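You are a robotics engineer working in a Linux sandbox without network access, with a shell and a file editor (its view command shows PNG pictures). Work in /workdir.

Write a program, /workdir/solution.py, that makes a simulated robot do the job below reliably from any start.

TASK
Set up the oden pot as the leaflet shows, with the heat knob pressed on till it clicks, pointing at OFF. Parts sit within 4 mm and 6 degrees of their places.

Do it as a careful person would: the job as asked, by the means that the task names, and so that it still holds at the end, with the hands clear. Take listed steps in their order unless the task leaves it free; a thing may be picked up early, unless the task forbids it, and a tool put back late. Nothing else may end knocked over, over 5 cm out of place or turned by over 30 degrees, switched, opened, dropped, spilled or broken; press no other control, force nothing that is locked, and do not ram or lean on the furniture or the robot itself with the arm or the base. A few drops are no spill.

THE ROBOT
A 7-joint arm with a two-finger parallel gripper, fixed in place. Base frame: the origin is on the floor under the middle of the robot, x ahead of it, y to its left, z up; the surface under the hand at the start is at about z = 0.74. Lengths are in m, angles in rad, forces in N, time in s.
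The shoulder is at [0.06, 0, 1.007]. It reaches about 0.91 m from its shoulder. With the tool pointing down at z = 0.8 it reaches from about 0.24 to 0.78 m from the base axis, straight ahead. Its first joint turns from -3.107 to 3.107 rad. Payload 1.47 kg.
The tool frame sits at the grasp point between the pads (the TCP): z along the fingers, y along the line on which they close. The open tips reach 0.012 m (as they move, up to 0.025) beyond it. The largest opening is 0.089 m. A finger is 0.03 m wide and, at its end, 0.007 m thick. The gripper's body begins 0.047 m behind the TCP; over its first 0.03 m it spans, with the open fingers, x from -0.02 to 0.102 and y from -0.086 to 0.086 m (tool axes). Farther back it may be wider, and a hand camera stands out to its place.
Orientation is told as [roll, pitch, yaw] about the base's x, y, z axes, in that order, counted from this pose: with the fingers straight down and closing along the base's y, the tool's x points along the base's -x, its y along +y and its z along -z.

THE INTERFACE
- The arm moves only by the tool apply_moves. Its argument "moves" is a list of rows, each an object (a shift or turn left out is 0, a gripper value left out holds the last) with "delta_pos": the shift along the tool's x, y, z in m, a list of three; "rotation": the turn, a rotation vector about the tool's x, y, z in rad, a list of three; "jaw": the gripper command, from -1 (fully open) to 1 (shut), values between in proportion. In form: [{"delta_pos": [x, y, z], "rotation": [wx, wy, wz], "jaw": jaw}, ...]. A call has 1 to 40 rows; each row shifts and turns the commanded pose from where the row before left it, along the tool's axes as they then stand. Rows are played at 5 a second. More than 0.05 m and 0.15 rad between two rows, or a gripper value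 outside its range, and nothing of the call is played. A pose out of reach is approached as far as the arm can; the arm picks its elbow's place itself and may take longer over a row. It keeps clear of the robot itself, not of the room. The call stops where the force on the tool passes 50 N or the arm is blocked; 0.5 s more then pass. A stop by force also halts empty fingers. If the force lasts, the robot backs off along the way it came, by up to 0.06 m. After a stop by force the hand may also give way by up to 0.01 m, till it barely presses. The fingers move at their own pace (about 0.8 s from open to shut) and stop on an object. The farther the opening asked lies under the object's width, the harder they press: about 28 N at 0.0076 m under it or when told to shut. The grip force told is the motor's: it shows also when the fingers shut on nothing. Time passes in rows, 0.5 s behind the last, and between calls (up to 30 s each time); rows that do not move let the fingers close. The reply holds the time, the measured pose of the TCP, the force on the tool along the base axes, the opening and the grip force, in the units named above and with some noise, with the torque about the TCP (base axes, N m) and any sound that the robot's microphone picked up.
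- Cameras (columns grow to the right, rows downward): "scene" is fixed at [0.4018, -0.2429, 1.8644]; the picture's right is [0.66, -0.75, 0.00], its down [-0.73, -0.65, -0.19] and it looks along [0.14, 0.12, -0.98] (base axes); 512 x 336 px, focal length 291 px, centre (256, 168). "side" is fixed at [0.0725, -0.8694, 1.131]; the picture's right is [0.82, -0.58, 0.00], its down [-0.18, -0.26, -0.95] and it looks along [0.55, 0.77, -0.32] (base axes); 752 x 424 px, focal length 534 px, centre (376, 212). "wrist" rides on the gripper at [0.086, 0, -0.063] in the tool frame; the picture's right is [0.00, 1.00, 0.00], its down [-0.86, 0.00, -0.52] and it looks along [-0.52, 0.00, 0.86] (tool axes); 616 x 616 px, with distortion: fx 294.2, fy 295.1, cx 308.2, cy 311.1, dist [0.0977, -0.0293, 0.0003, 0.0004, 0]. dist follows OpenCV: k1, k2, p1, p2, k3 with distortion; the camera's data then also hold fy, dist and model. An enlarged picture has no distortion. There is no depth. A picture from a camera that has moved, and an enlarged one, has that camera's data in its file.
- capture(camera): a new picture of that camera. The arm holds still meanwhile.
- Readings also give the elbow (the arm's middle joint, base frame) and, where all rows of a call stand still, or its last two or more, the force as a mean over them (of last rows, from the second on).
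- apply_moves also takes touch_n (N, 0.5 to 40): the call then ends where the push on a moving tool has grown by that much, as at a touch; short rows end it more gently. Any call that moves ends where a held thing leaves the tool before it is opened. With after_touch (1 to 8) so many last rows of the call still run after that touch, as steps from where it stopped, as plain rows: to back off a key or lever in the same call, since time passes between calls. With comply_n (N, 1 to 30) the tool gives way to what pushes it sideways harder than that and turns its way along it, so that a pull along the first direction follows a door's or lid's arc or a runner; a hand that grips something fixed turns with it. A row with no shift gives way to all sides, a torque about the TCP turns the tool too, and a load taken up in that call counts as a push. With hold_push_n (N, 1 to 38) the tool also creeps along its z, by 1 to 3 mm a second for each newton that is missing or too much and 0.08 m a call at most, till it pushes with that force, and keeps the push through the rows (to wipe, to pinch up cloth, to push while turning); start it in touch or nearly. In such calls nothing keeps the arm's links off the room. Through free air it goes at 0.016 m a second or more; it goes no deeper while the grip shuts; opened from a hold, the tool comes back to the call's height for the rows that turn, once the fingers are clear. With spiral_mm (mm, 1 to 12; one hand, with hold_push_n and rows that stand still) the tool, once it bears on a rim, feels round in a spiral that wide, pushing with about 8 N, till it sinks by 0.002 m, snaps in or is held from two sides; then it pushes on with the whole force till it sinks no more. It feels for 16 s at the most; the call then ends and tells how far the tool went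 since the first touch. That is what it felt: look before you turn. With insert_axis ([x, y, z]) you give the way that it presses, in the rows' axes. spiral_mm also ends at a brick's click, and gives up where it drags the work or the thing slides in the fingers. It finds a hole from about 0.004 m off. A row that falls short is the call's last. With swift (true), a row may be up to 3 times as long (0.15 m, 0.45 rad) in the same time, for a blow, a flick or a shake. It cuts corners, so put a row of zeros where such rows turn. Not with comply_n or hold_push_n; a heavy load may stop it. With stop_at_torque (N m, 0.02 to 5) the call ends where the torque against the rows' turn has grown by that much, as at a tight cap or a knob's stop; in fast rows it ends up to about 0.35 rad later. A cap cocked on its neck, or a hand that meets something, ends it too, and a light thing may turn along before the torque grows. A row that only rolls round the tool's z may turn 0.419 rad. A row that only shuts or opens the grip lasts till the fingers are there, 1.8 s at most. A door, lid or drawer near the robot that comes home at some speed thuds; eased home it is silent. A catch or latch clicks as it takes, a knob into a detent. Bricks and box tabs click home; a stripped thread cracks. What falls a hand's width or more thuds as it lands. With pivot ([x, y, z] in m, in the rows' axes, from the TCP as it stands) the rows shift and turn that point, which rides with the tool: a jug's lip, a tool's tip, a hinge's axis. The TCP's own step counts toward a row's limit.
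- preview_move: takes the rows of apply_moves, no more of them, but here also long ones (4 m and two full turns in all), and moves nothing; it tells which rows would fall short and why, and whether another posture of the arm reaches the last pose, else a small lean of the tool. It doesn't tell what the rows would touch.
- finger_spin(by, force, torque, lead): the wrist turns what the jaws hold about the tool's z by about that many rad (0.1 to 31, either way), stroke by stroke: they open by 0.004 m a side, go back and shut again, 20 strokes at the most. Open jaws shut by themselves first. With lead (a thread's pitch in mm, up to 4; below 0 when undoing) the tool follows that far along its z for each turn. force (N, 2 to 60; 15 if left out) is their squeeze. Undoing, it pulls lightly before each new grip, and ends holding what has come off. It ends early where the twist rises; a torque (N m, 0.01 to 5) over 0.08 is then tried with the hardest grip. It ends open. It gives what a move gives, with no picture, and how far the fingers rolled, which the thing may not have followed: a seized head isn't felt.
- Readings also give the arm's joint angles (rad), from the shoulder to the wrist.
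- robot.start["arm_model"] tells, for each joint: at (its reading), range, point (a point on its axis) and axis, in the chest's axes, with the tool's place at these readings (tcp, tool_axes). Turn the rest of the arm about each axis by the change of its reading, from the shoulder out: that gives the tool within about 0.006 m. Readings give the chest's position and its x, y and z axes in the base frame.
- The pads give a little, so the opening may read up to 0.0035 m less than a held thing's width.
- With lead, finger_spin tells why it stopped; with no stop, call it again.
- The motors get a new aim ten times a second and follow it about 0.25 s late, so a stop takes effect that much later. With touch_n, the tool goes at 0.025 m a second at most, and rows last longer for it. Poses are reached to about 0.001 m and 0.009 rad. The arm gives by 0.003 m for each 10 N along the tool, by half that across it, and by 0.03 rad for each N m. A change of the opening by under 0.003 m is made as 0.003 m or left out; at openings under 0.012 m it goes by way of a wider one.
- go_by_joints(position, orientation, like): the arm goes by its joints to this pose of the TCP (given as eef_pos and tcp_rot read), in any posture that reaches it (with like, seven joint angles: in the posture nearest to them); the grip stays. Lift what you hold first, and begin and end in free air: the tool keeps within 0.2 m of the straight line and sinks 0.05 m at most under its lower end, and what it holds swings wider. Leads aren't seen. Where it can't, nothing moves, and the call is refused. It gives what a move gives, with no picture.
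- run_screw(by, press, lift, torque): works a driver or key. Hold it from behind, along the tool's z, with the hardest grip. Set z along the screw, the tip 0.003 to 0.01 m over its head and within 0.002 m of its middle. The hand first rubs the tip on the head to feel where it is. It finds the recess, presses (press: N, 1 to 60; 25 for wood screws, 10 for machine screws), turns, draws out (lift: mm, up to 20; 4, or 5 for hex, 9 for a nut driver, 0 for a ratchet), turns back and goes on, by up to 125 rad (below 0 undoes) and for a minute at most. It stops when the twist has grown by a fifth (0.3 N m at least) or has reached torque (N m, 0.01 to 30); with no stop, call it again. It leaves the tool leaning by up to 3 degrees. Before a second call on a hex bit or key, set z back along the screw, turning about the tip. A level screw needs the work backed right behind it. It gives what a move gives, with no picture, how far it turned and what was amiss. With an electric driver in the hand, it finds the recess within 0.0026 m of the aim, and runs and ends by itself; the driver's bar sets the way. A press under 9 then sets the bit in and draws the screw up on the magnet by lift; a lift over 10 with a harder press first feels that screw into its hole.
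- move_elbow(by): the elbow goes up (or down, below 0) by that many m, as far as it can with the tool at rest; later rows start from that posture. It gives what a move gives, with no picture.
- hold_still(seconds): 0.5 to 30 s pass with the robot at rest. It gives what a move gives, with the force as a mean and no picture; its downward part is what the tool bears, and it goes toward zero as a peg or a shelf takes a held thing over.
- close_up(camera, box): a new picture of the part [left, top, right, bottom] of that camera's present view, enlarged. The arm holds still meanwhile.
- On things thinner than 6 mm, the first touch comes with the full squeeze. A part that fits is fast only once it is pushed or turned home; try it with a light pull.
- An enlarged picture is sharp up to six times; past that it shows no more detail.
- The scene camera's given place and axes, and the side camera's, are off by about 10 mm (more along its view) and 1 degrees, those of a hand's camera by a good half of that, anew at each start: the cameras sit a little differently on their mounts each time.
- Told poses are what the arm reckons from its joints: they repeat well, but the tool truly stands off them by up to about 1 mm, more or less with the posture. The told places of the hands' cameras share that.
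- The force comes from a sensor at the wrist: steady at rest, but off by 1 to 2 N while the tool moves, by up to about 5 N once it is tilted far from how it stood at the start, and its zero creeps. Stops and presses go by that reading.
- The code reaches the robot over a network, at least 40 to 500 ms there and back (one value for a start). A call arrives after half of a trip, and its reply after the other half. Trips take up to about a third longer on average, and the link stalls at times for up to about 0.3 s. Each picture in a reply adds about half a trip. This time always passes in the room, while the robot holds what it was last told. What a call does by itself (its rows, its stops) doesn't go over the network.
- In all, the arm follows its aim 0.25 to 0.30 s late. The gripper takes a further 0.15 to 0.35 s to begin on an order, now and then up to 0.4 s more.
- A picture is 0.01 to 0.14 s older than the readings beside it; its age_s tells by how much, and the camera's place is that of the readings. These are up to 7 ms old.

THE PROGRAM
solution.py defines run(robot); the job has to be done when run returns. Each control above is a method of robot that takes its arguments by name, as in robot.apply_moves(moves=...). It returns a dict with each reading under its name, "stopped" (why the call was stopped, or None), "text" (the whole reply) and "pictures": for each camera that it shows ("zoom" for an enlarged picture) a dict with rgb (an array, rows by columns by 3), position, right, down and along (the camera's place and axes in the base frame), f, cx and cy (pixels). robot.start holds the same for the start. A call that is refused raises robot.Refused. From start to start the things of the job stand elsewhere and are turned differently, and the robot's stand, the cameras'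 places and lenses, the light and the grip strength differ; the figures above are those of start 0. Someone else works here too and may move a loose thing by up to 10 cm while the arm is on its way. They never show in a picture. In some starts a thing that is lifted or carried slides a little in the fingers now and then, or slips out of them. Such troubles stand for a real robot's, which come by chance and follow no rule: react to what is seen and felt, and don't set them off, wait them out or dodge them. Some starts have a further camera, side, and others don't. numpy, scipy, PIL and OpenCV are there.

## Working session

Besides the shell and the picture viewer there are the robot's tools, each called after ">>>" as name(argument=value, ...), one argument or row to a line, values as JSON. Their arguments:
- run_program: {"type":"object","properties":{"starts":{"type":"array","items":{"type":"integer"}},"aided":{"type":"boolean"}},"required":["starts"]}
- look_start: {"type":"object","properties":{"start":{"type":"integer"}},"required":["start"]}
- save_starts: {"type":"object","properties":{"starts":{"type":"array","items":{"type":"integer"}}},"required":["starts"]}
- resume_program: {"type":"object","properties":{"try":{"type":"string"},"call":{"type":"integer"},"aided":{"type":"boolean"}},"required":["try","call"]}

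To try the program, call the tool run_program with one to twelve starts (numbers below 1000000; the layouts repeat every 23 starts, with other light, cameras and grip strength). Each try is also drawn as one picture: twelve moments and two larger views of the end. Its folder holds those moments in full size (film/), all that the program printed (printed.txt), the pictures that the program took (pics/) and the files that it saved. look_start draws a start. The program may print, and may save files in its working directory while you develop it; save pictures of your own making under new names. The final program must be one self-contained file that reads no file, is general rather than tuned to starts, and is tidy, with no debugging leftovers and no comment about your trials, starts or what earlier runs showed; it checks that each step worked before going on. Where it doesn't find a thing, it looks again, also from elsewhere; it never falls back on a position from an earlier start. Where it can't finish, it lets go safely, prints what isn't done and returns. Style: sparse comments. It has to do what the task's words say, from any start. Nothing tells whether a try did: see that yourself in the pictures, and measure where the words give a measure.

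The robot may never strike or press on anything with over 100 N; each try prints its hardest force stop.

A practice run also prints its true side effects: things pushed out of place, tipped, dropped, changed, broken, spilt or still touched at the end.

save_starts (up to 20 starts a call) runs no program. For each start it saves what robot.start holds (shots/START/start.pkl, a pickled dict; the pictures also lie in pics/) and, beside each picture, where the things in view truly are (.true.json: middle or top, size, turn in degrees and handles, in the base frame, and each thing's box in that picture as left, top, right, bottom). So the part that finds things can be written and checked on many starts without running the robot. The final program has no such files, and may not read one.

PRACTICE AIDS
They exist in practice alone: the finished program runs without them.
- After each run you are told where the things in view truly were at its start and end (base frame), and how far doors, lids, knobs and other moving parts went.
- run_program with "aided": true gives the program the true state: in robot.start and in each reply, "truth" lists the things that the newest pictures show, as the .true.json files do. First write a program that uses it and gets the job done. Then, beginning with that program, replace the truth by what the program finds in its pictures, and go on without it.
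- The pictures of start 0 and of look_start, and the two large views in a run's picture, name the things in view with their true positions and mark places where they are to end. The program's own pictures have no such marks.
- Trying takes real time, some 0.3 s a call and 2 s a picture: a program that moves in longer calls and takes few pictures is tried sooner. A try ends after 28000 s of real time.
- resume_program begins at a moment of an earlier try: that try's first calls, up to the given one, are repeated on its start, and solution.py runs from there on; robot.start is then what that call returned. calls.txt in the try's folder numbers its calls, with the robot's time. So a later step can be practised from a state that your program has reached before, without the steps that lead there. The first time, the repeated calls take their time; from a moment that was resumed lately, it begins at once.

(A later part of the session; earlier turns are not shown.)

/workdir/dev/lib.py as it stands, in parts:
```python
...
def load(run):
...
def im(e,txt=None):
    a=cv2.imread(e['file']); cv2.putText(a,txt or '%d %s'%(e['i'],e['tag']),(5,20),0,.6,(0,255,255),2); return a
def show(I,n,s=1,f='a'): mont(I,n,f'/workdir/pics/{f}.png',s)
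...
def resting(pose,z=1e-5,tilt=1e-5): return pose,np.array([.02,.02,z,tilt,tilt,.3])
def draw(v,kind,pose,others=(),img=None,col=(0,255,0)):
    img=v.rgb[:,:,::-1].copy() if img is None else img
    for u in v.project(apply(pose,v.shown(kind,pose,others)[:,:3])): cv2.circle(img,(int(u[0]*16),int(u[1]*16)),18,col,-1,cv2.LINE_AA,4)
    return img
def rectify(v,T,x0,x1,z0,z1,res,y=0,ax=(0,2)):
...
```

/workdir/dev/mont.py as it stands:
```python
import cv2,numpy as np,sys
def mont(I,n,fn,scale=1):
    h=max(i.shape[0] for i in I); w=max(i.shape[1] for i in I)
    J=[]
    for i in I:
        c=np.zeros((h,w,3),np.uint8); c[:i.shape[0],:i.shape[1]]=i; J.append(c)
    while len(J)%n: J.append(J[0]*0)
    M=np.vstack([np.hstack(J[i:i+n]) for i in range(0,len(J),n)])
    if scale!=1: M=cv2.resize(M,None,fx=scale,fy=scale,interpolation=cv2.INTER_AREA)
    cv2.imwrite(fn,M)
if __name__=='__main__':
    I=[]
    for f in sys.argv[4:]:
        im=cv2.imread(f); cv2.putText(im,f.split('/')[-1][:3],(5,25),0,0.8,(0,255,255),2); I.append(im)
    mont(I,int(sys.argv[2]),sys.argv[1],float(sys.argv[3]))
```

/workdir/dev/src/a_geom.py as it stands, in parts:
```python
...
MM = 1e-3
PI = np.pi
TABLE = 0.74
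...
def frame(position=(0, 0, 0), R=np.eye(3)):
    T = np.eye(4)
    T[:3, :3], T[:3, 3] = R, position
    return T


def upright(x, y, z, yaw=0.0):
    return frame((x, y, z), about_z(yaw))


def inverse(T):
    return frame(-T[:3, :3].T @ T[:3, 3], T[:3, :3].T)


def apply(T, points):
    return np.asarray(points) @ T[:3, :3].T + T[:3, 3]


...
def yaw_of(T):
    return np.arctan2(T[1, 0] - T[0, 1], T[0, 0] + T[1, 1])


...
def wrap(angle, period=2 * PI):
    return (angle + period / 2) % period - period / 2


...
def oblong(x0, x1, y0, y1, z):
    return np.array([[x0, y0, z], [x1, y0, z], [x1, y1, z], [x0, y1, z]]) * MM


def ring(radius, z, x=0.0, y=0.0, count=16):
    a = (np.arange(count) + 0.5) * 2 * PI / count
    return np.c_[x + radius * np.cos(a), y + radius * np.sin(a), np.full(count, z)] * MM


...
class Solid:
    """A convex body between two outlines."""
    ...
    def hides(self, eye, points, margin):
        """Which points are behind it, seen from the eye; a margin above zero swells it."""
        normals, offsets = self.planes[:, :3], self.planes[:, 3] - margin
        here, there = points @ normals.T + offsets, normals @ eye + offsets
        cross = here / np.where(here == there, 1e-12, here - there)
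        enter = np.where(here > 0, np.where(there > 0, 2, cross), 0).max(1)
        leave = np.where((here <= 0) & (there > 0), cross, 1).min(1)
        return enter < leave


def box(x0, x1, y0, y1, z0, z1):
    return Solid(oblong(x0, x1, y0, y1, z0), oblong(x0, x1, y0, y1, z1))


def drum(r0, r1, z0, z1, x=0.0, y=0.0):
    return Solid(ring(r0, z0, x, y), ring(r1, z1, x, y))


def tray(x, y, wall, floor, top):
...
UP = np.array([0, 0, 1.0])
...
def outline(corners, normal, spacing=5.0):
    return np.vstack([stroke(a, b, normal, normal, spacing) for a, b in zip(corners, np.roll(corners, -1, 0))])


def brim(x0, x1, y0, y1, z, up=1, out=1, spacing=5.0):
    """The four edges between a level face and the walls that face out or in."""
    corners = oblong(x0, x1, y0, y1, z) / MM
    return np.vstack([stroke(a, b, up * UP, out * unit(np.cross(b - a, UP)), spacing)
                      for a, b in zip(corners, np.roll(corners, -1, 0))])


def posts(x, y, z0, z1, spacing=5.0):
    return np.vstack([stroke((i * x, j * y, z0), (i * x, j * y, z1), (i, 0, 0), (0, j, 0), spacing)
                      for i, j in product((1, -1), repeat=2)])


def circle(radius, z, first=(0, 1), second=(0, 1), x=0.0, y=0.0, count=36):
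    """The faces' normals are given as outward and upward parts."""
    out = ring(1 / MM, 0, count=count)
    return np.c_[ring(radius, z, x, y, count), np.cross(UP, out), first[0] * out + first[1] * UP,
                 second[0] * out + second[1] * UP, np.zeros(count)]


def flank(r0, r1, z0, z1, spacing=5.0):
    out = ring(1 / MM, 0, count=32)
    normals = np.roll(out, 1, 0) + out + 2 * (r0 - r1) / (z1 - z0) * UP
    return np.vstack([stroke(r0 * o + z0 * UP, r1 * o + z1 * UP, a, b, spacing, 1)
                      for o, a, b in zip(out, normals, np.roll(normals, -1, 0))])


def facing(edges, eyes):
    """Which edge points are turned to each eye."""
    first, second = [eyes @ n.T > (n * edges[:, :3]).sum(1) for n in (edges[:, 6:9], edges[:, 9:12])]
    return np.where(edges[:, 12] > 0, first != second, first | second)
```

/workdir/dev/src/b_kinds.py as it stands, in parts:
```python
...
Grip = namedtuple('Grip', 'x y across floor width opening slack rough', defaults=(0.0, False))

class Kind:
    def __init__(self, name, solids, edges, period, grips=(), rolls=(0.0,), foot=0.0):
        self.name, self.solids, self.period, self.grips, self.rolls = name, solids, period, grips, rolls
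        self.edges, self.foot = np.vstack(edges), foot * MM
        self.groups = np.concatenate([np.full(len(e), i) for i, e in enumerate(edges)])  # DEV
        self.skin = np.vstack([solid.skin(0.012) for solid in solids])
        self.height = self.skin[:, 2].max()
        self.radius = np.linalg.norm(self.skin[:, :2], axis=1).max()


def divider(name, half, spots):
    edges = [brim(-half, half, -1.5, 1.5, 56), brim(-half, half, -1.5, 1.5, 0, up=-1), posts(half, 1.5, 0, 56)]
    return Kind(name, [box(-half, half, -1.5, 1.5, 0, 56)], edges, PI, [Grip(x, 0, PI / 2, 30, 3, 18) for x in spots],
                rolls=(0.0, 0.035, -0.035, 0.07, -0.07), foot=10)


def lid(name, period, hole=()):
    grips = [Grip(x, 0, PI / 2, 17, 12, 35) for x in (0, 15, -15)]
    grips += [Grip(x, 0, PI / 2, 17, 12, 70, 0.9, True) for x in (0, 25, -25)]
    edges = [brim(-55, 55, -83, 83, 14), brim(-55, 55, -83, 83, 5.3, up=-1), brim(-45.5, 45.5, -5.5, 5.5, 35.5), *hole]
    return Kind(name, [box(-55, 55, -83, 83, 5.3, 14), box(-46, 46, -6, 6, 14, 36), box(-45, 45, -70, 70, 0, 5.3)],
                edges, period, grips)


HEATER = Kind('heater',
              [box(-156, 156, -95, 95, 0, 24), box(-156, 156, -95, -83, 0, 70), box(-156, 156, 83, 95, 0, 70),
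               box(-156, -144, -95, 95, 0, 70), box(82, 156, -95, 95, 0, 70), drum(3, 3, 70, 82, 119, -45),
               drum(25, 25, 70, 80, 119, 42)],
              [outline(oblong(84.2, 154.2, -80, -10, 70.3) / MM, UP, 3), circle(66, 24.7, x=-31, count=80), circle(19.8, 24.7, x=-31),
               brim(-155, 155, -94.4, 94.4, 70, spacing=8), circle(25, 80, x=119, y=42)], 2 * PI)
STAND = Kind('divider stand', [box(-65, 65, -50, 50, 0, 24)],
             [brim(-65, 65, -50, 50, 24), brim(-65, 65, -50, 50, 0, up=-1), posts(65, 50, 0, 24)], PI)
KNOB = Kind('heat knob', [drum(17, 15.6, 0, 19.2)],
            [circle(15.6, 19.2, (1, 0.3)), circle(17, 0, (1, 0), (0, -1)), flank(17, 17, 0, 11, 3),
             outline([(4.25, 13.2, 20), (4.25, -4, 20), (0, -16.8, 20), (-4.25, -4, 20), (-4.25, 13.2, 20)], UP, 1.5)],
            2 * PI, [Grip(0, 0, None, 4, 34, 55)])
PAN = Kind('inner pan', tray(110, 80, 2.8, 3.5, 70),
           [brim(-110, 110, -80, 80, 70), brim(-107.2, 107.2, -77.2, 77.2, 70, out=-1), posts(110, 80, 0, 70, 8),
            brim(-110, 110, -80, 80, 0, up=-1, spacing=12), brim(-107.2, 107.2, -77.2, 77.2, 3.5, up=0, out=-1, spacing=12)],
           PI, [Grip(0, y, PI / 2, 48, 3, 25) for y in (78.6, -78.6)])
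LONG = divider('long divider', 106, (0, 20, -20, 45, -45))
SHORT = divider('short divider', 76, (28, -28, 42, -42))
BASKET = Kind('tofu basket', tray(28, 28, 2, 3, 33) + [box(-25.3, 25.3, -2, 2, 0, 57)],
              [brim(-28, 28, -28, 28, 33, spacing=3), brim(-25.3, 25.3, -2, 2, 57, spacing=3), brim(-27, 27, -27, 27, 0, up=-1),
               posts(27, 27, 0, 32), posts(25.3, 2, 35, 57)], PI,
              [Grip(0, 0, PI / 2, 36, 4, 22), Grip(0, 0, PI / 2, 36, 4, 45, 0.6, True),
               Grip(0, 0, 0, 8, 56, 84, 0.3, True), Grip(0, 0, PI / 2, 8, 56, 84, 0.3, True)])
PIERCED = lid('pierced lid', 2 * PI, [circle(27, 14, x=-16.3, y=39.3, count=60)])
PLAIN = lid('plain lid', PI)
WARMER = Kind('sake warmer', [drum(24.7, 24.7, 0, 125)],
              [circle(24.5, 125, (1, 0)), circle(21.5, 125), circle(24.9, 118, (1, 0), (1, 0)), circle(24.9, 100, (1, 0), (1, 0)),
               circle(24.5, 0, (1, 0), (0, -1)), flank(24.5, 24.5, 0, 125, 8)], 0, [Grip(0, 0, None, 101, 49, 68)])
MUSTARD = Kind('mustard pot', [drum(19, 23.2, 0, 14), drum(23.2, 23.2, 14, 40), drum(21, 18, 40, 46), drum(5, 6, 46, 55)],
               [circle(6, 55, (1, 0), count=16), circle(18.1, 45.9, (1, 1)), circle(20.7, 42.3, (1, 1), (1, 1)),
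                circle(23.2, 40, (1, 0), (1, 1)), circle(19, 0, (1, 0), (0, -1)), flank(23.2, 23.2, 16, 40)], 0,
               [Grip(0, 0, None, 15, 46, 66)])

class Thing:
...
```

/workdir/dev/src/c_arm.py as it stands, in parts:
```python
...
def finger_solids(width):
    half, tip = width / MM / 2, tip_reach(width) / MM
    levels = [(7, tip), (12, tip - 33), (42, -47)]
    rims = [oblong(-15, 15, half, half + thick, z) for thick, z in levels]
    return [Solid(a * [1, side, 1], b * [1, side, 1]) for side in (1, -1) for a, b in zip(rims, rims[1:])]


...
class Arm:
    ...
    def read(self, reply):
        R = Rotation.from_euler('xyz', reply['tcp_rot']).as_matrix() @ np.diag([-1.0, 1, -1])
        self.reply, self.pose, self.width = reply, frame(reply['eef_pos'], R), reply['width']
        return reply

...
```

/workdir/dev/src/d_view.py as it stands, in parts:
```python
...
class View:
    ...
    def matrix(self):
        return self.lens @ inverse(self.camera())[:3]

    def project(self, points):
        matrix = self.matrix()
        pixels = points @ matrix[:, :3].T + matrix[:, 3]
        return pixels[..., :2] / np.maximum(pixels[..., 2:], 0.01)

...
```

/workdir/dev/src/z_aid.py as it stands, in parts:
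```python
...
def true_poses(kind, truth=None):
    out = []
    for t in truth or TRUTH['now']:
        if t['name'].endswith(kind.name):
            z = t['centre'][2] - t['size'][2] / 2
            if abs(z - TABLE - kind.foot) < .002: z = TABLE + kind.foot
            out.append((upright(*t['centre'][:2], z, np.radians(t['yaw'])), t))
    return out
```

View /workdir/pics/a.png

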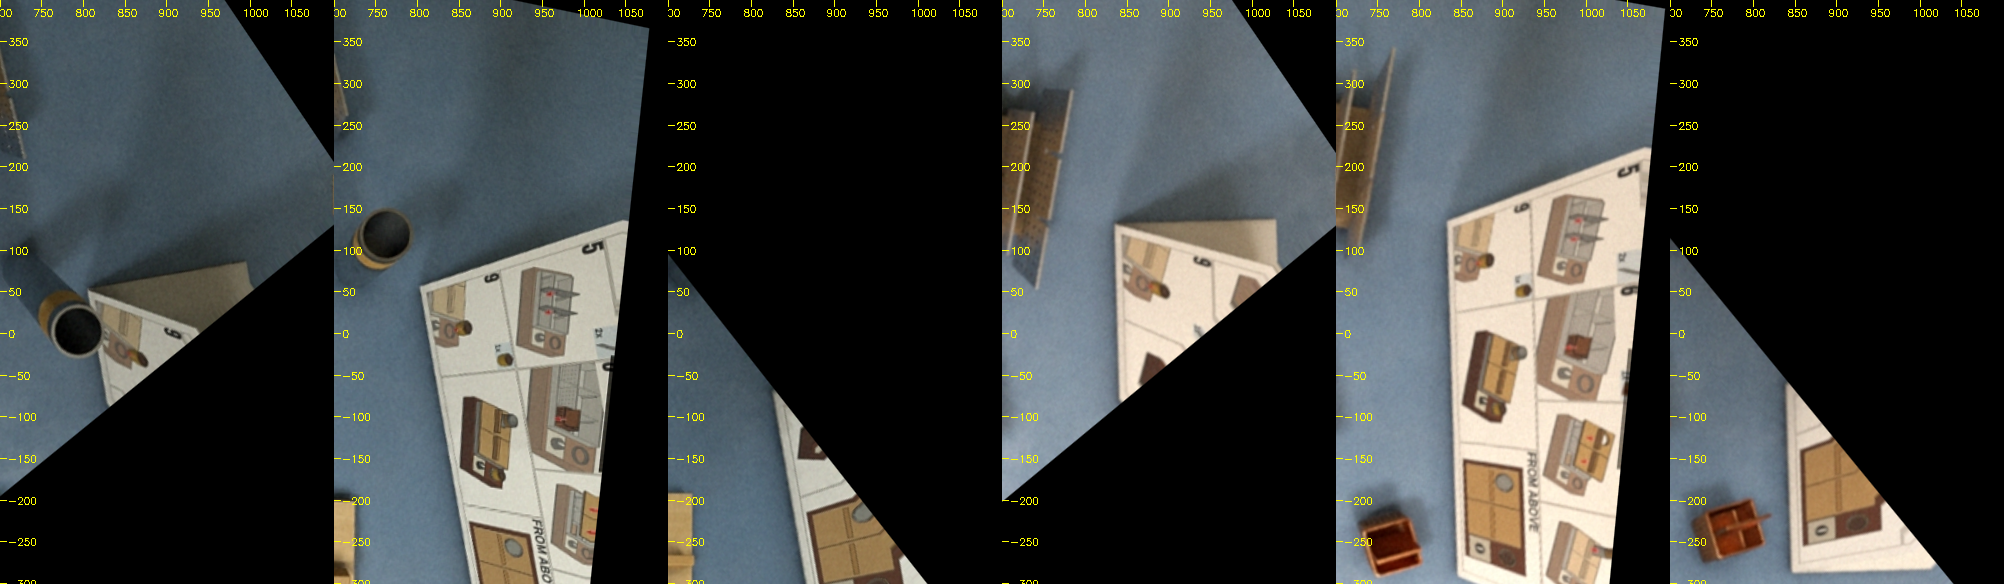

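```bash
cd /workdir/dev && python - <<'E'
import re
s=open('src/b_kinds.py').read()
s=s.replace('''class Kind:
    def __init__(self, name, solids, edges, period, grips=(), rolls=(0.0,), foot=0.0):
        self.name, self.solids, self.period, self.grips, self.rolls = name, solids, period, grips, rolls
        self.edges, self.foot = np.vstack(edges), foot * MM
        self.groups = np.concatenate([np.full(len(e), i) for i, e in enumerate(edges)])  # DEV
''','''# Bounds on warmth, greenness and brightness, counted from the table's colour.
COLOURS = {'table': ((-1, -1, -9), (0.1, 1, 9)), 'grey': ((0.22, -0.04, -9), (0.52, 0.04, 9)),
           'white': ((0.22, -0.04, 0.15), (0.52, 0.04, 9)), 'dark': ((0.2, -0.04, -9), (0.5, 0.06, -0.15)),
           'wood': ((0.58, 0.025, -9), (1.2, 0.16, 9)), 'brown': ((0.55, -0.2, -9), (1.3, -0.02, 0.3)),
           'copper': ((1.0, -1, -9), (9, 0.02, -0.1)), 'yellow': ((0.4, 0.05, -9), (1.5, 1, 9))}


class Kind:
    def __init__(self, name, solids, edges, paint, period, grips=(), rolls=(0.0,)):
        self.name, self.solids, self.period, self.grips, self.rolls = name, solids, period, grips, rolls
        self.edges = np.vstack(edges)
        self.sketch = self.edges[np.random.default_rng(0).permutation(len(self.edges))[:160]]
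        self.paint = np.vstack([np.zeros((0, 13))] + list(paint.values()))
        self.tints = np.array([list(COLOURS).index(colour) for colour, spots in paint.items() for _ in spots], int)
        self.groups = np.concatenate([np.full(len(e), i) for i, e in enumerate(edges)])  # DEV
''')
s=s.replace("edges, PI, [Grip(x, 0, PI / 2, 30, 3, 18) for x in spots],\n                rolls=(0.0, 0.035, -0.035, 0.07, -0.07), foot=10)","edges, {}, PI, [Grip(x, 0, PI / 2, 30, 3, 18) for x in spots],\n                rolls=(0.0, 0.035, -0.035, 0.07, -0.07))")
s=s.replace("def lid(name, period, hole=()):","def lid(name, period, pierced):")
s=s.replace("""    edges = [brim(-55, 55, -83, 83, 14), brim(-55, 55, -83, 83, 5.3, up=-1), brim(-45.5, 45.5, -5.5, 5.5, 35.5), *hole]
""","""    edges = [brim(-55, 55, -83, 83, 14), brim(-55, 55, -83, 83, 5.3, up=-1), brim(-45.5, 45.5, -5.5, 5.5, 35.5)]
    board, middle = dots(product((-49, 20, 49), (-76, -40, 0, 40, 76)), 12), dots(ring(9 / MM, 0, -16.3 / MM, 39.3 / MM, 5)[:, :2], 10)
    if pierced:
        edges.append(circle(27, 14, x=-16.3, y=39.3, count=60))
    paint = {'wood': board, 'table': middle} if pierced else {'wood': np.vstack([board, middle, middle * np.r_[-1, -1, np.ones(11)]])}
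""")
s=s.replace("                edges, period, grips)","                edges, paint, period, grips)")
s=s.replace("circle(25, 80, x=119, y=42)], 2 * PI)","""circle(25, 80, x=119, y=42)],
              {'brown': dots([*product((-150, -75, 0, 75, 150), (-89, 89)), (-150, -30), (-150, 30), (95, 3), (145, 3)], 70),
               'white': dots(product((100, 138), (-64, -45, -26)), 70), 'grey': circle(42, 24.7, x=-31, count=8)}, 2 * PI)""")
s=s.replace("posts(65, 50, 0, 24)], PI)","""posts(65, 50, 0, 24)],
             {'wood': dots(product((-56, -20, 20, 56), (-44, -18, 18, 44)), 22)}, PI)
LEAFLET = Kind('leaflet', [Solid(oblong(0, 193, -210, 210, 0), oblong(150, 155, -210, 210, 265))],
               [outline([(153, 210, 265), (0, 210, 1), (0, -210, 1), (153, -210, 265)], (-0.87, 0, 0.5), 10)],
               {'white': outline([(150, 204, 260), (3, 204, 6), (3, -204, 6), (150, -204, 260)], (-0.87, 0, 0.5), 40)}, 2 * PI)""")
s=s.replace("            2 * PI, [Grip(0, 0, None, 4, 34, 55)])","            {'dark': dots(product((-10, 10), (-6, 0, 6)), 15), 'white': dots([(0, -4), (0, 2), (0, 8)], 20)},\n            2 * PI, [Grip(0, 0, None, 4, 34, 55)])")
s=s.replace("           PI, [Grip(0, y, PI / 2, 48, 3, 25)","           {'grey': dots(product((-100, -35, 35, 100), (-70, 0, 70)), 66)}, PI, [Grip(0, y, PI / 2, 48, 3, 25)")
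s=s.replace("posts(25.3, 2, 35, 57)], PI,","posts(25.3, 2, 35, 57)], {'copper': dots(product((-20, 0, 20), repeat=2), 25)}, PI,")
s=s.replace("lid('pierced lid', 2 * PI, [circle(27, 14, x=-16.3, y=39.3, count=60)])","lid('pierced lid', 2 * PI, True)").replace("lid('plain lid', PI)","lid('plain lid', PI, False)")
s=s.replace("flank(24.5, 24.5, 0, 125, 8)], 0, [Grip","flank(24.5, 24.5, 0, 125, 8)],\n              {'yellow': circle(24.9, 109, (1, 0), (1, 0), count=16), 'dark': circle(12, 125, count=6)}, 0, [Grip")
s=s.replace("flank(23.2, 23.2, 16, 40)], 0,","flank(23.2, 23.2, 16, 40)],\n               {'yellow': circle(23.2, 26, (1, 0), (1, 0), count=16), 'brown': circle(12, 46, count=8)}, 0,")
open('src/b_kinds.py','w').write(s)
s=open('src/a_geom.py').read()
s=s.replace('''def facing(edges, eyes):''','''def dots(places, z):
    """Points that show from all sides."""
    return np.array([[x * MM, y * MM, z * MM, 1, 0, 0, *UP, *-UP, 0] for x, y in places])


def facing(edges, eyes):''')
open('src/a_geom.py','w').write(s)
s=open('src/z_aid.py').read()
s=s.replace("            if abs(z - TABLE - kind.foot) < .002: z = TABLE + kind.foot\n","            foot = .01 * (kind in (LONG, SHORT))\n            if abs(z - TABLE - foot) < .002: z = TABLE + foot\n").replace("t['name'].endswith(kind.name)","t['name'] == kind.name")
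open('src/z_aid.py','w').write(s)
E
cat > src/f_find.py <<'E'


# ---------------------------------------------------------------- searching

def shades(view):
    """Warmth, greenness and brightness of each pixel."""
    red, green, blue = np.log(view.image ** 2 + 4).transpose(2, 0, 1)
    return np.dstack([red - blue, green - (red + blue) / 2, (red + green + blue) / 3])


def table_shade(views):
    """The table is the bluest thing in sight."""
    pixels = np.vstack([shades(view)[:400:4, ::4].reshape(-1, 3) for view in views])
    return np.median(pixels[pixels[:, 0] < np.percentile(pixels[:, 0], 15) + 0.07], axis=0)


class Clues:
    """The colours and edges in a picture that the known things do not explain."""
    COARSE = 4

    def __init__(self, view, table):
        self.view = view
        shade = shades(view)
        bare = abs(shade[..., 0] - table[0]) < 0.07
        shade -= np.float32([*table[:2], np.median(shade[..., 2][bare]) if bare.mean() > 0.02 else table[2]])
        outside = [(np.maximum(np.float32(low) - shade, shade - np.float32(high)) / np.float32([0.1, 0.03, 0.25])).max(2)
                   for low, high in COLOURS.values()]
        self.all_colours = 1 - 2 * np.dstack(outside).clip(0, 1)
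        dx, dy = [cv2.Sobel(view.image, cv2.CV_32F, *order) * 12.5 for order in ((1, 0), (0, 1))]
        self.all_edges = cv2.Canny(dx.astype(np.int16), dy.astype(np.int16), 16, 32, L2gradient=True) > 0
        self.course = (np.arctan2(2 * (dx * dy).sum(2), (dx * dx - dy * dy).sum(2)) / 2 + PI / 2) * BINS / PI

    def besides(self, others):
        """Sets aside what these things and the hand hide or explain."""
        view, step = self.view, self.COARSE
        columns, rows = np.meshgrid(*[np.arange(step / 2, size + step / 2, step) for size in view.size])
        rays = (np.c_[columns.ravel(), rows.ravel(), np.ones(rows.size)] @ np.linalg.inv(view.lens).T).astype(np.float32)
        self.colours, edges = self.all_colours.copy(), self.all_edges.astype(np.uint8)
        self.depth = np.where(rows > 0.92 * view.size[1], 0, np.inf)
        for thing in [None] + list(others):
            pose, solids = (thing.pose, thing.kind.solids) if thing else (view.tool, finger_solids(view.width))
            camera = (inverse(pose) @ view.camera()).astype(np.float32)
            depth = np.min([solid.distances(camera[:3, 3], rays @ camera[:3, :3].T) for solid in solids], axis=0)
            depth = cv2.erode(depth.reshape(rows.shape), np.ones((1, 1) if thing else (5, 5)))
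            self.depth = np.minimum(self.depth, depth)
            if thing and np.isfinite(depth).any():
                covered = np.isfinite(depth).repeat(step, 0).repeat(step, 1)[:view.size[1], :view.size[0]]
                for tint in set(thing.kind.tints):
                    self.colours[covered, tint] = np.minimum(self.colours[covered, tint], 0)
                shown = view.shown(thing.kind, pose, [other for other in others if other is not thing])
                ends = view.project(apply(pose, shown[:, None, :3] + np.array([[-0.003], [0.003]]) * shown[:, None, 3:6]))
                cv2.polylines(edges, list(ends.round().astype(np.int32)), False, 0, 3)
        near = [(edges > 0) & (abs(wrap(self.course - k - 0.5, BINS)) < 1.0) for k in range(BINS)]
        self.gaps = np.dstack([cv2.distanceTransform((~mask).astype(np.uint8), cv2.DIST_L2, 3) for mask in near])
        return self

    def locate(self, rows, poses):
        """Pixel, depth and visibility of model points, for many poses at once."""
        matrices = (self.view.matrix() @ poses).astype(np.float32)
        x, y, depth = (matrices[:, :, :3] @ rows[:, :3].T.astype(np.float32) + matrices[:, :, 3:]).transpose(1, 0, 2)
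        depth = np.maximum(depth, 0.01)
        x, y, (width, height) = x / depth, y / depth, self.view.size
        column, row = (x + 0.5).clip(0, width - 1).astype(int), (y + 0.5).clip(0, height - 1).astype(int)
        eyes = np.einsum('nji,nj->ni', poses[:, :3, :3], self.view.camera()[:3, 3] - poses[:, :3, 3])
        seen = (x > 2) & (x < width - 3) & (y > 2) & (y < height - 3) & facing(rows, eyes)
        return matrices, x, y, column, row, depth, seen & (depth < self.depth[row // self.COARSE, column // self.COARSE] + 0.004)

    def colour_score(self, kind, poses):
        if not len(kind.paint):
            return np.zeros(len(poses))
        *_, column, row, _, seen = self.locate(kind.paint, poses)
        return (self.colours[row, column, kind.tints] * seen).sum(1) / (0.7 * seen.sum(1) + 0.3 * len(kind.paint))

    def edge_score(self, kind, poses, slack):
        matrices, x, y, column, row, depth, seen = self.locate(kind.sketch, poses)
        dx, dy, dz = (matrices[:, :, :3] @ kind.sketch[:, 3:6].T.astype(np.float32)).transpose(1, 0, 2)
        course = np.floor(np.arctan2(dy - y * dz, dx - x * dz) * (BINS / PI)).astype(int) % BINS
        hits = np.exp(-(self.gaps[row, column, course] / (1.2 + slack * self.view.lens[0, 0] / depth)) ** 2)
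        return ((hits - 0.35) * seen).sum(1) / (0.65 * (0.7 * seen.sum(1) + 0.15 * len(kind.sketch)))


def score(kind, poses, clues, slack=None):
    """How well poses agree with the pictures: by colour, and by edges too if these are given some slack."""
    parts = np.array_split(poses, len(poses) // 2000 + 1)
    return sum(np.concatenate([0.5 * clue.colour_score(kind, part) + (0 if slack is None else clue.edge_score(kind, part, slack))
                               for part in parts]) for clue in clues)


def uprights(kind, spots, yaws=None):
    """Poses on the spots, turned every way."""
    if yaws is None:
        yaws = np.arange(0, kind.period or 0.01, min(0.3, 0.016 / kind.radius))
    poses = np.tile([upright(0, 0, 0, yaw) for yaw in yaws], (len(spots), 1, 1))
    poses[:, :3, 3] = np.repeat(spots, len(yaws), axis=0)
    return poses


def leaders(kind, poses, scores, count):
    """The best poses that differ from each other."""
    order = np.argsort(-scores)[:40 * count]
    marks = np.einsum('nij,mj->nmi', poses[order, :3], [[kind.radius / 2, 0, 0, 1], [0, 0, kind.height, 1]]).reshape(-1, 6)
    free, kept = np.ones(len(order), bool), []
    while free.any() and len(kept) < count:
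        kept.append(free.argmax())
        free &= np.linalg.norm(marks - marks[kept[-1]], axis=1) > 0.012
    return poses[order[kept]]


def search(kind, poses, clues, loose, step=0.008, count=24):
    """Sifts rough poses and shakes the best ones into place. loose marks the ways in which they may move."""
    random = np.random.default_rng(len(poses))
    if len(kind.paint) and len(poses) > 20000:
        poses = poses[np.argsort(-score(kind, poses, clues))[:20000]]
    poses = leaders(kind, poses, score(kind, poses, clues, step), count)
    centre = frame([0, 0, kind.height / 2])
    lever = np.r_[1, 1, 1, 1 / np.maximum(np.abs(kind.skin - centre[:3, 3]).max(0)[[[1, 2], [0, 2], [0, 1]]].max(1), 0.025)]
    for slack in step * 0.75 ** np.arange(8):
        shakes = random.normal(size=(len(poses), 60, 6)) * random.uniform(0.2, 1, (len(poses), 60, 1)) * slack * lever * loose
        shakes[:, 0] = 0
        moves = np.tile(np.eye(4), (len(poses), 60, 1, 1))
        moves[..., :3, :3] = Rotation.from_rotvec(shakes[..., 3:].reshape(-1, 3)).as_matrix().reshape(-1, 60, 3, 3)
        moves[..., :3, 3] = shakes[..., :3]
        tries = (poses @ centre)[:, None] @ moves @ inverse(centre)
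        scores = score(kind, tries.reshape(-1, 4, 4), clues, slack).reshape(-1, 60)
        poses = tries[np.arange(len(poses)), scores.argmax(1)]
    return leaders(kind, poses, scores.max(1), 4)
E
python - <<'E'
s=open('/workdir/dev/src/a_geom.py').read()
s=s.replace('''        return enter < leave

''','''        return enter < leave

    def distances(self, eye, rays):
        """How far along each ray it lies; infinite where the ray misses it."""
        planes = self.planes.astype(np.float32)
        rates = planes[:, :3] @ rays.T
        cross = -(planes[:, :3] @ eye + planes[:, 3])[:, None] / np.where(rates == 0, 1e-9, rates)
        enter, leave = np.where(rates < 0, cross, 0).max(0), np.where(rates >= 0, cross, np.inf).min(0)
        return np.where(enter < leave, enter, np.inf)

''',1)
open('/workdir/dev/src/a_geom.py','w').write(s)
E
cat > t7.py <<'E'
from lib import *
cals=pickle.load(open('cals.pkl','rb'))
LEVEL=np.array([1,1,0,0,0,1])
def truth_all(P,kind):
    T={}
    for e in P[:15]:
        for t in e.get('truth',[]): T[t['name'],tuple(t['centre'])]=t
    return [p for p,_ in true_poses(kind,list(T.values()))]
I=[]
for run in list(cals)[:int(sys.argv[1])]:
    P=load(run); V=[view(e,cals[run]) for e in P[:3]]; t0=time.time(); tab=table_shade(V); C=[Clues(v,tab) for v in V]
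    spots=np.array([[x,y,TABLE] for x in np.arange(.25,1.0,.012) for y in np.arange(-.7,.7,.012)])
    known=[]; imgs=[v.rgb[:,:,::-1].copy() for v in V]; print(run,end=' ')
    for kind in [HEATER,LEAFLET,PAN,PIERCED,PLAIN,STAND,BASKET,WARMER,MUSTARD,KNOB]:
        for c in C: c.besides(known)
        H=uprights(kind,spots[spots[:,0]>.7],np.arange(-.6,.6,.06)) if kind is LEAFLET else uprights(kind,spots)
        res=[]
        for T in search(kind,H,C,LEVEL):
            T,q=fit(kind,T,V,known,resting(T)); res.append((score(kind,T[None],C,.001)[0],q,T))
        res.sort(key=lambda r:-r[0]); s,q,T=res[0]
        rival=[r[0] for r in res if np.linalg.norm(r[2][:3,3]-T[:3,3])>.01 or abs(wrap(yaw_of(r[2])-yaw_of(T),kind.period or .001))>.2]
        tr=truth_all(P,kind); e=min([(np.linalg.norm(t[:2,3]-T[:2,3])/MM,np.degrees(wrap(yaw_of(t)-yaw_of(T),kind.period or .001))) for t in tr]+[(999,0)])
        print('%s %.1f/%.1f q%.2f e%.0f,%.0f |'%(kind.name[:6],s,max(rival+[0]),q,*e),end=' ')
        for v,g in zip(V,imgs): draw(v,kind,T,known,g)
        known.append(Thing(kind,T))
    print('%.0fs'%(time.time()-t0)); I+=[g[:480] for g in imgs]
show(I[:9],3)
E
rm -f ../pics/a.png; python t7.py 3
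```

```text
012_start0 heater 4.0/0.9 q0.91 e999,0 | leafle 2.6/1.9 q0.71 e95,-90 | inner  2.2/1.0 q0.67 e3,0 | pierce 2.7/2.4 q0.90 e1,-0 | plain  3.6/1.3 q0.85 e1,1 | divide 1.7/0.6 q0.52 e1,-0 | tofu b 2.2/1.6 q0.80 e1,0 | sake w 1.8/0.0 q0.81 e0,0 | mustar 1.8/0.3 q0.90 e2,0 | heat k 2.5/2.2 q0.86 e1,-0 | 12s
013_start1 heater 4.0/0.7 q0.93 e999,0 | leafle 2.7/1.4 q0.69 e93,-90 | inner  2.4/0.8 q0.80 e1,0 | pierce 2.5/1.9 q0.83 e2,0 | plain  3.0/1.2 q0.90 e1,0 | divide 2.0/1.1 q0.67 e1,0 | tofu b 2.4/1.5 q0.77 e1,-0 | sake w 1.6/0.0 q0.76 e1,0 | mustar 1.3/0.3 q0.83 e2,0 | heat k 2.2/1.8 q0.86 e2,-1 | 12s
013_start2 heater 3.9/1.6 q0.88 e999,0 | leafle 2.5/1.3 q0.69 e999,0 | inner  2.0/0.8 q0.75 e0,-0 | pierce 2.2/1.6 q0.86 e1,1 | plain  2.7/0.5 q0.77 e1,-0 | divide 2.2/0.8 q0.71 e1,-0 | tofu b 2.1/1.6 q0.77 e1,-0 | sake w 1.8/0.0 q0.72 e1,0 | mustar 1.6/0.5 q0.72 e1,-0 | heat k 2.3/2.0 q0.88 e1,-1 | 12s
```

View /workdir/pics/a.png

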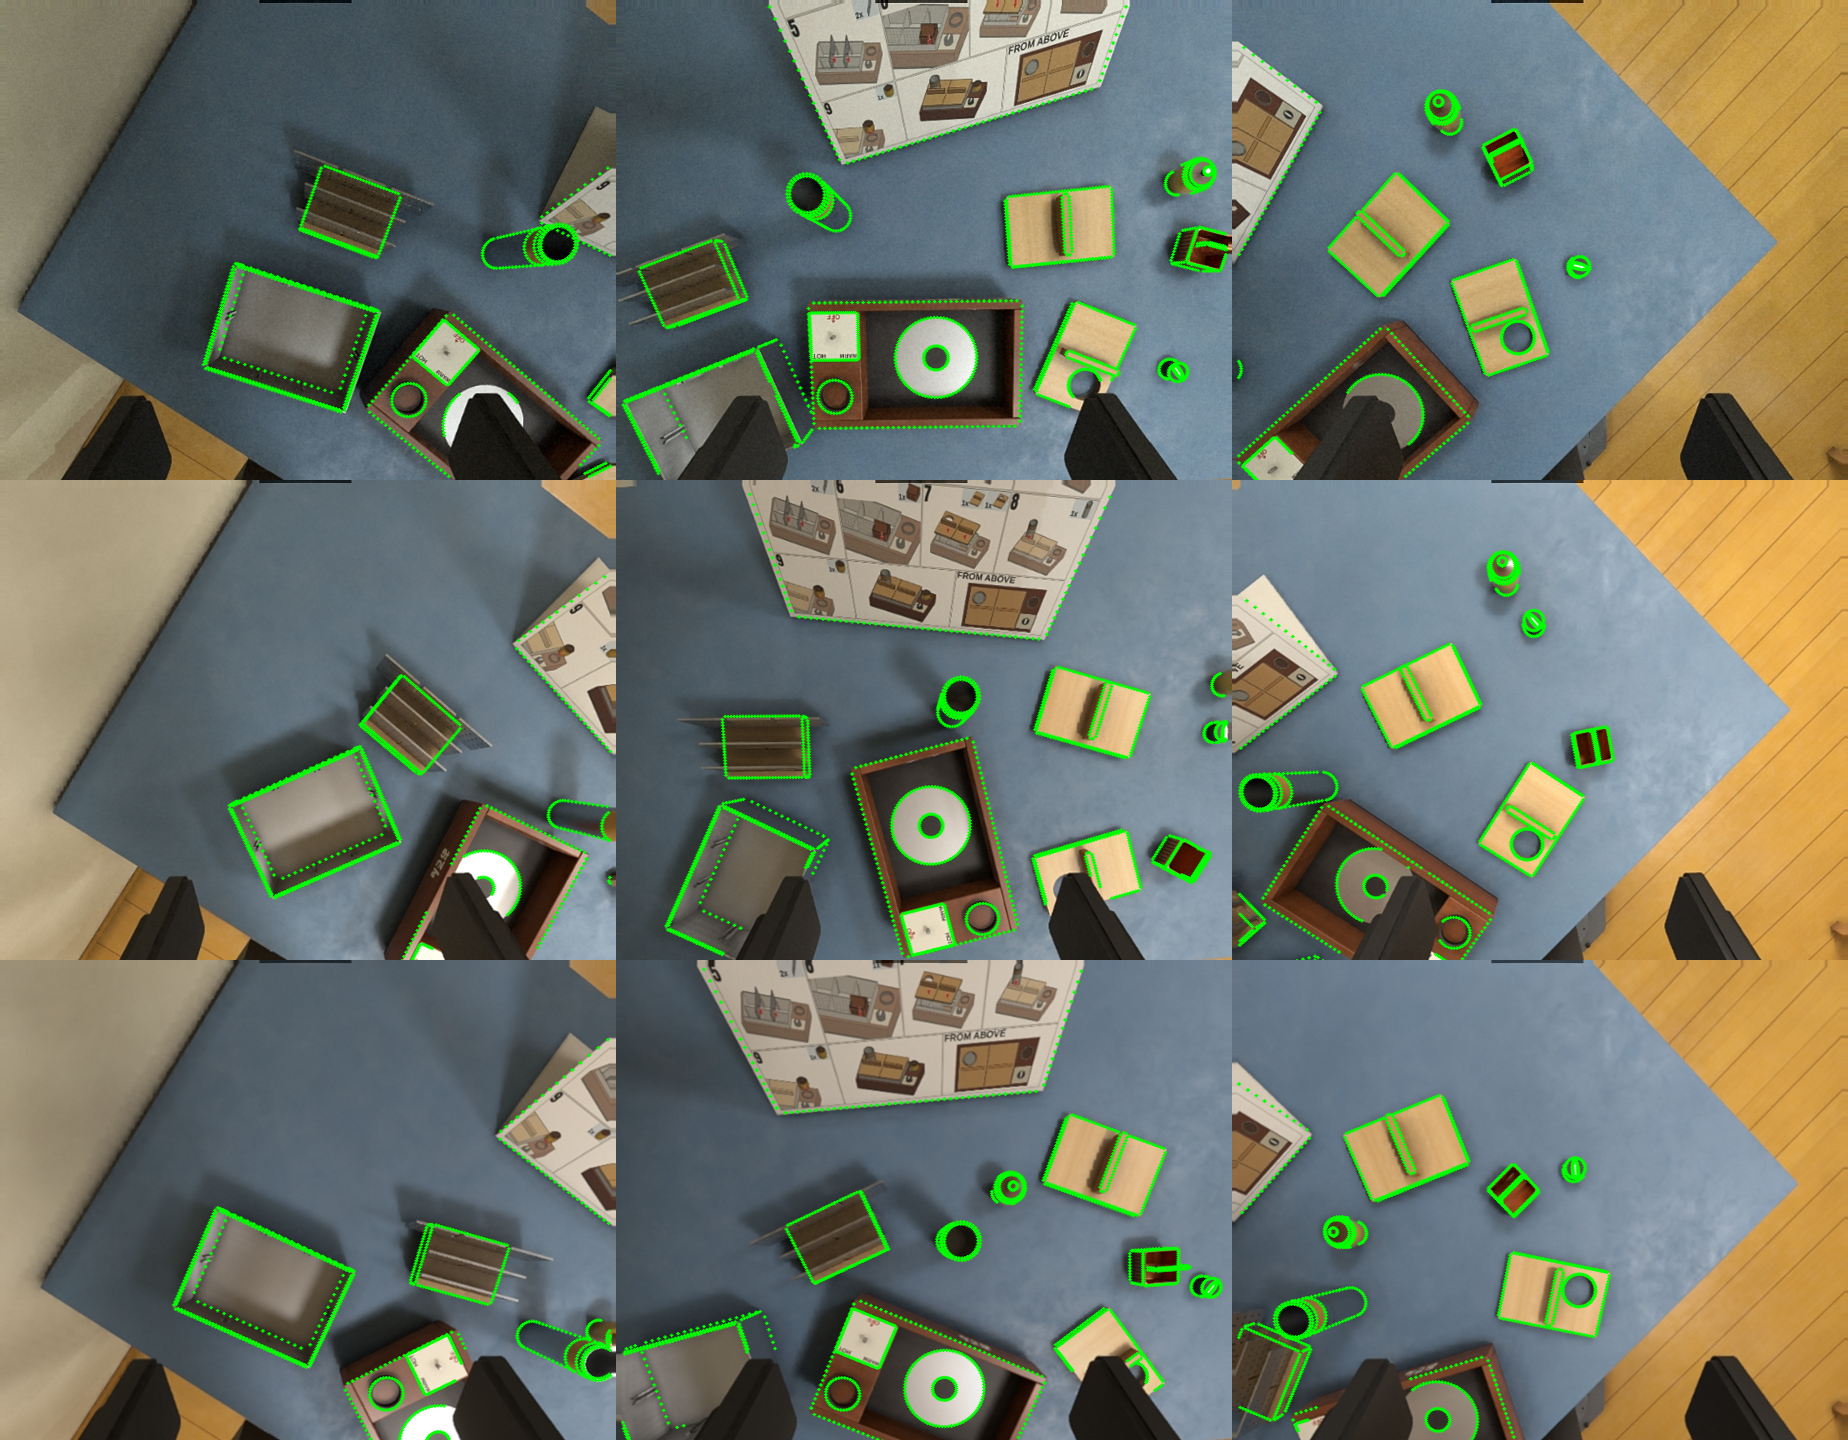

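```bash
cd /workdir/dev && rm -f ../pics/a.png && sed -i "s/Kind('heater'/Kind('oden heater'/" src/b_kinds.py && python - <<'E'
from lib import *
cals=pickle.load(open('cals.pkl','rb'))
P=load('012_start0')
print([(e['i'],e['tag'] or e['cam']) for e in P[15:80]])
show([im(P[i]) for i in (37,38,39,40,41,42,43,44,45,47,48,49)],4,.8)
E
```

```text
[(15, 'wrist'), (16, 'zoom'), (17, 'above:heat knob'), (18, 'lifted:heat knob'), (19, 'lifted:heat knob'), (20, 'over:heat knob'), (21, 'over:heat knob'), (22, 'in:heat knob'), (23, 'wrist'), (24, 'zoom'), (25, 'zoom'), (26, 'wrist'), (27, 'zoom'), (28, 'above:inner pan'), (29, 'lifted:inner pan'), (30, 'lifted:inner pan'), (31, 'over:inner pan'), (32, 'over:inner pan'), (33, 'in:inner pan'), (34, 'wrist'), (35, 'zoom'), (36, 'zoom'), (37, 'wrist'), (38, 'zoom'), (39, 'above:long divider'), (40, 'lifted:long divider'), (41, 'lifted:long divider'), (42, 'over:long divider'), (43, 'over:long divider'), (44, 'in:long divider'), (45, 'wrist'), (46, 'zoom'), (47, 'zoom'), (48, 'wrist'), (49, 'zoom'), (50, 'above:short divider'), (51, 'lifted:short divider'), (52, 'lifted:short divider'), (53, 'over:short divider'), (54, 'over:short divider'), (55, 'in:short divider'), (56, 'wrist'), (57, 'zoom'), (58, 'zoom'), (59, 'wrist'), (60, 'zoom'), (61, 'above:short divider'), (62, 'lifted:short divider'), (63, 'lifted:short divider'), (64, 'over:short divider'), (65, 'over:short divider'), (66, 'in:short divider'), (67, 'wrist'), (68, 'zoom'), (69, 'zoom'), (70, 'wrist'), (71, 'zoom'), (72, 'above:tofu basket'), (73, 'lifted:tofu basket'), (74, 'lifted:tofu basket'), (75, 'over:tofu basket'), (76, 'over:tofu basket'), (77, 'in:tofu basket'), (78, 'wrist'), (79, 'zoom')]
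```

View /workdir/pics/a.png

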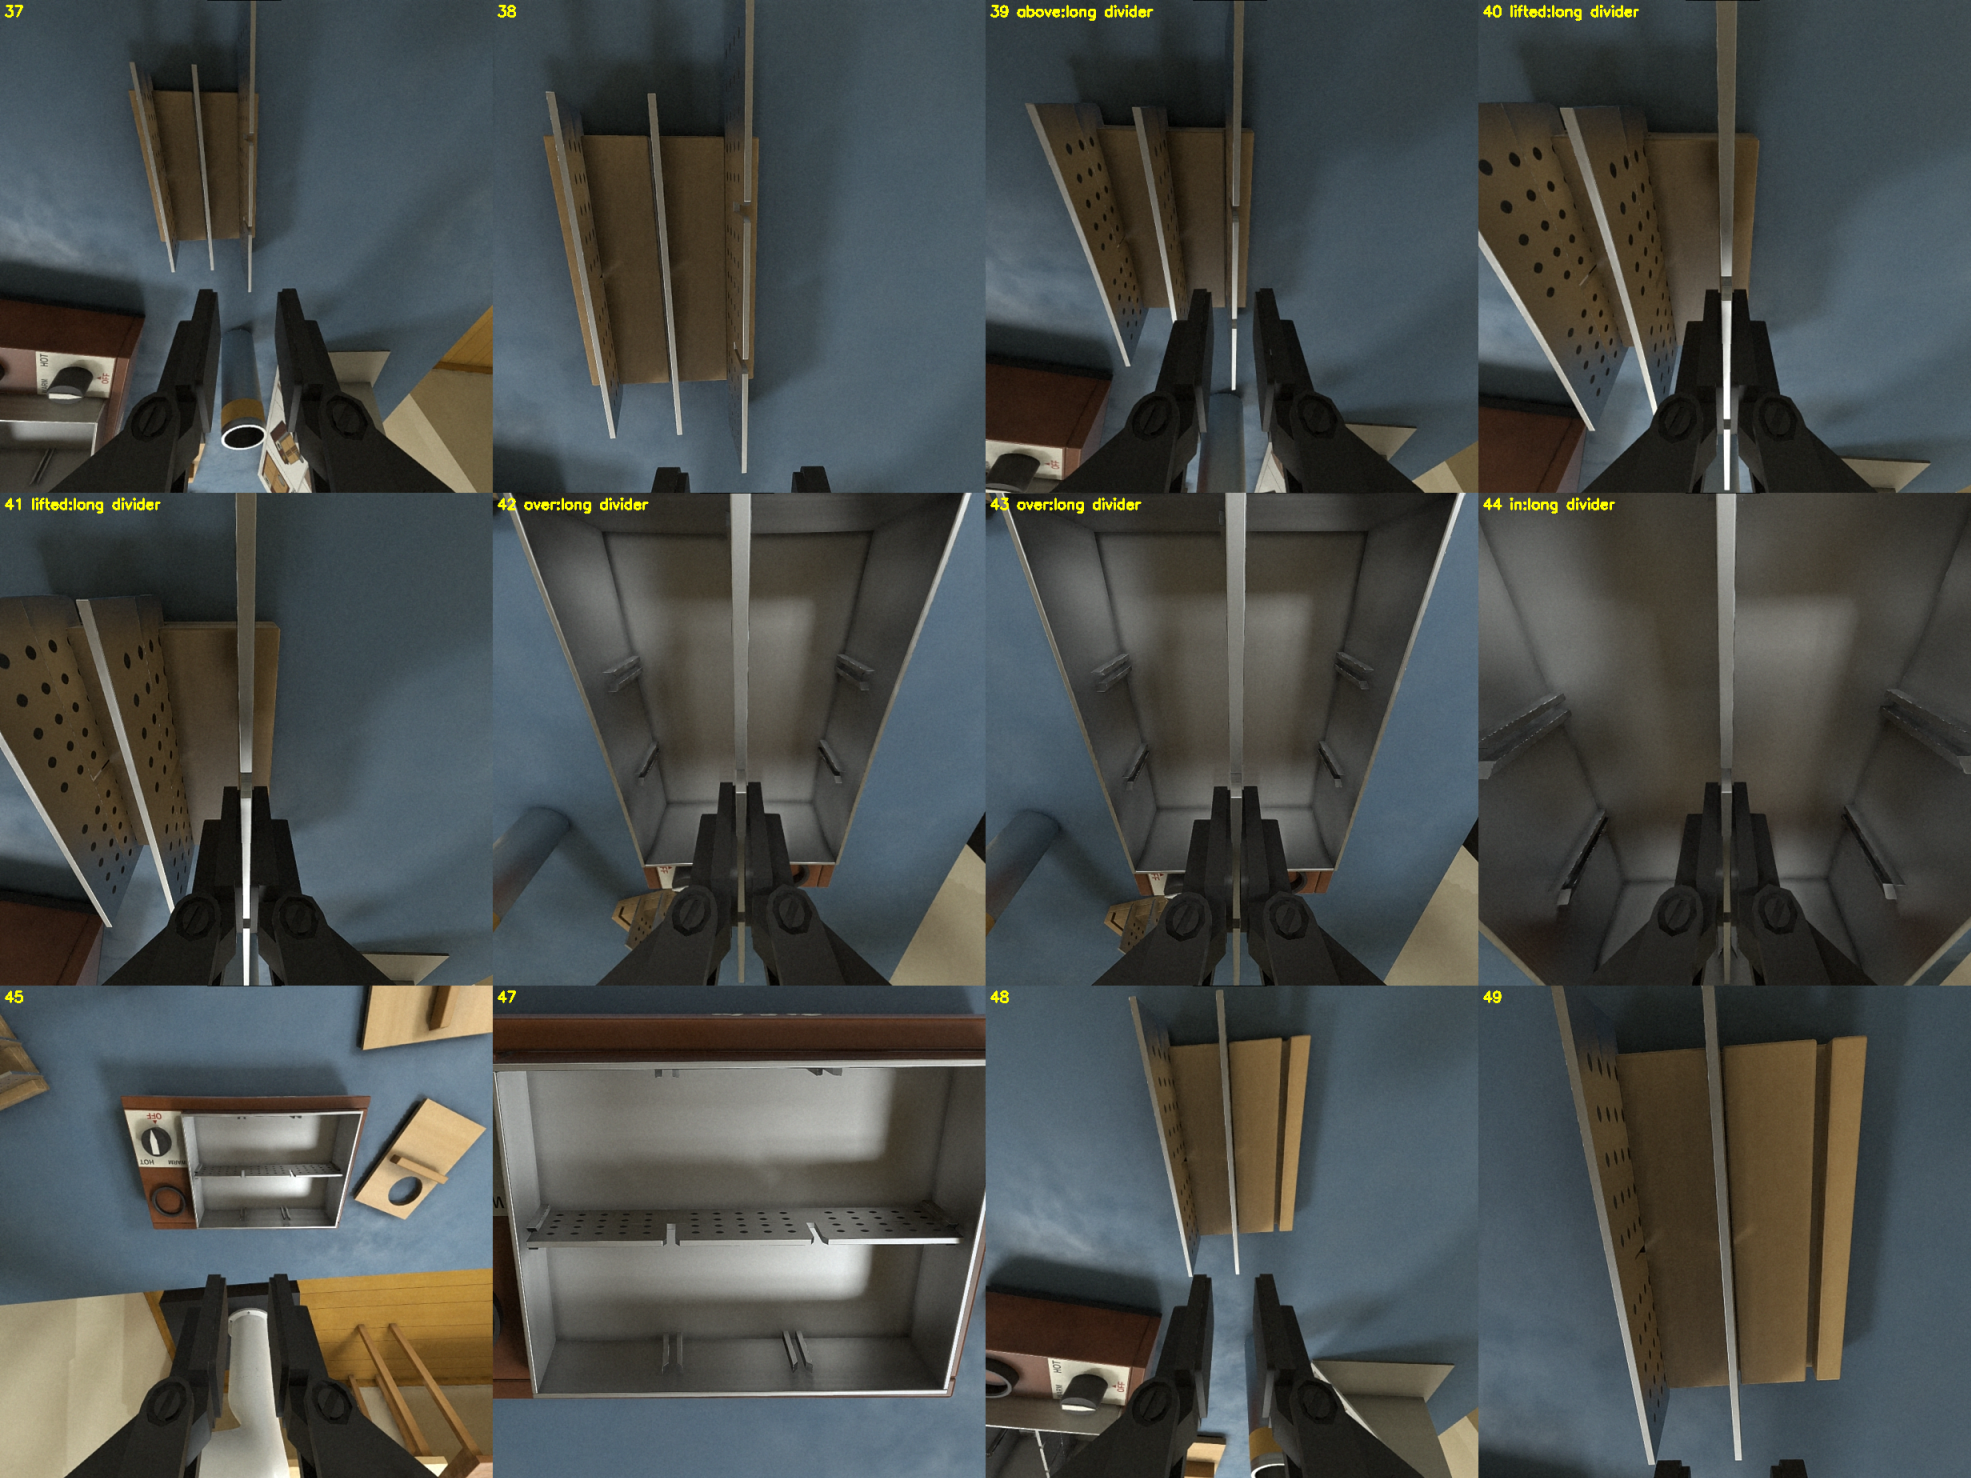

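```bash
cd /workdir/dev && rm -f ../pics/a.png && python - <<'E'
from lib import *
cals=pickle.load(open('cals.pkl','rb'))
I=[]
def best(run,kind,n):
    P=load(run); out=[]
    for e in P:
        if 'hold' in e or 'truth' not in e: continue
        for T,t in true_poses(kind,e['truth']):
            if t['tilt']>5: continue
            v=view(e,cals[run]); c=apply(T,oblong(-70,70,0,0,0)[:2].tolist()+oblong(70,-70,0,0,56)[:2].tolist()); u=v.project(c)
            if u.min()>0 and u.max()<616: out.append((cv2.contourArea(u.astype(np.float32)),e['i'],T,t))
    return P,sorted(out,key=lambda o:-o[0])[:n]
for run,kind in [('012_start0',LONG),('013_start2',LONG),('013_start4',LONG),('012_start0',SHORT),('013_start2',SHORT),('013_start4',SHORT)]:
    P,b=best(run,kind,1)
    for a,i,T,t in b:
        v=view(P[i],cals[run]); T,q=fit(kind,T,[v],[],(T,np.array([.001,.003,.0005,.05,.005,.02])))
        print(run,i,a,t['tilt'],q); side=np.sign(apply(inverse(T),v.camera()[:3,3])[1])
        g=rectify(v,T,-115,115,-8,64,.25,1.5*side); I.append(np.clip(g*(120/g.mean()),0,255).astype(np.uint8))
show(I,2)
E
```

```text
012_start0 47 13255.217063901015 0 0.7962962962962963
013_start2 47 13220.075503344648 0 0.7654320987654321
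013_start4 47 12592.457189628622 0 0.6604938271604939
012_start0 49 22335.44974707227 0 0.7704918032786885
013_start2 49 23947.829799705127 0 0.8067226890756303
013_start4 49 13244.156005047727 0 0.7936507936507936
```

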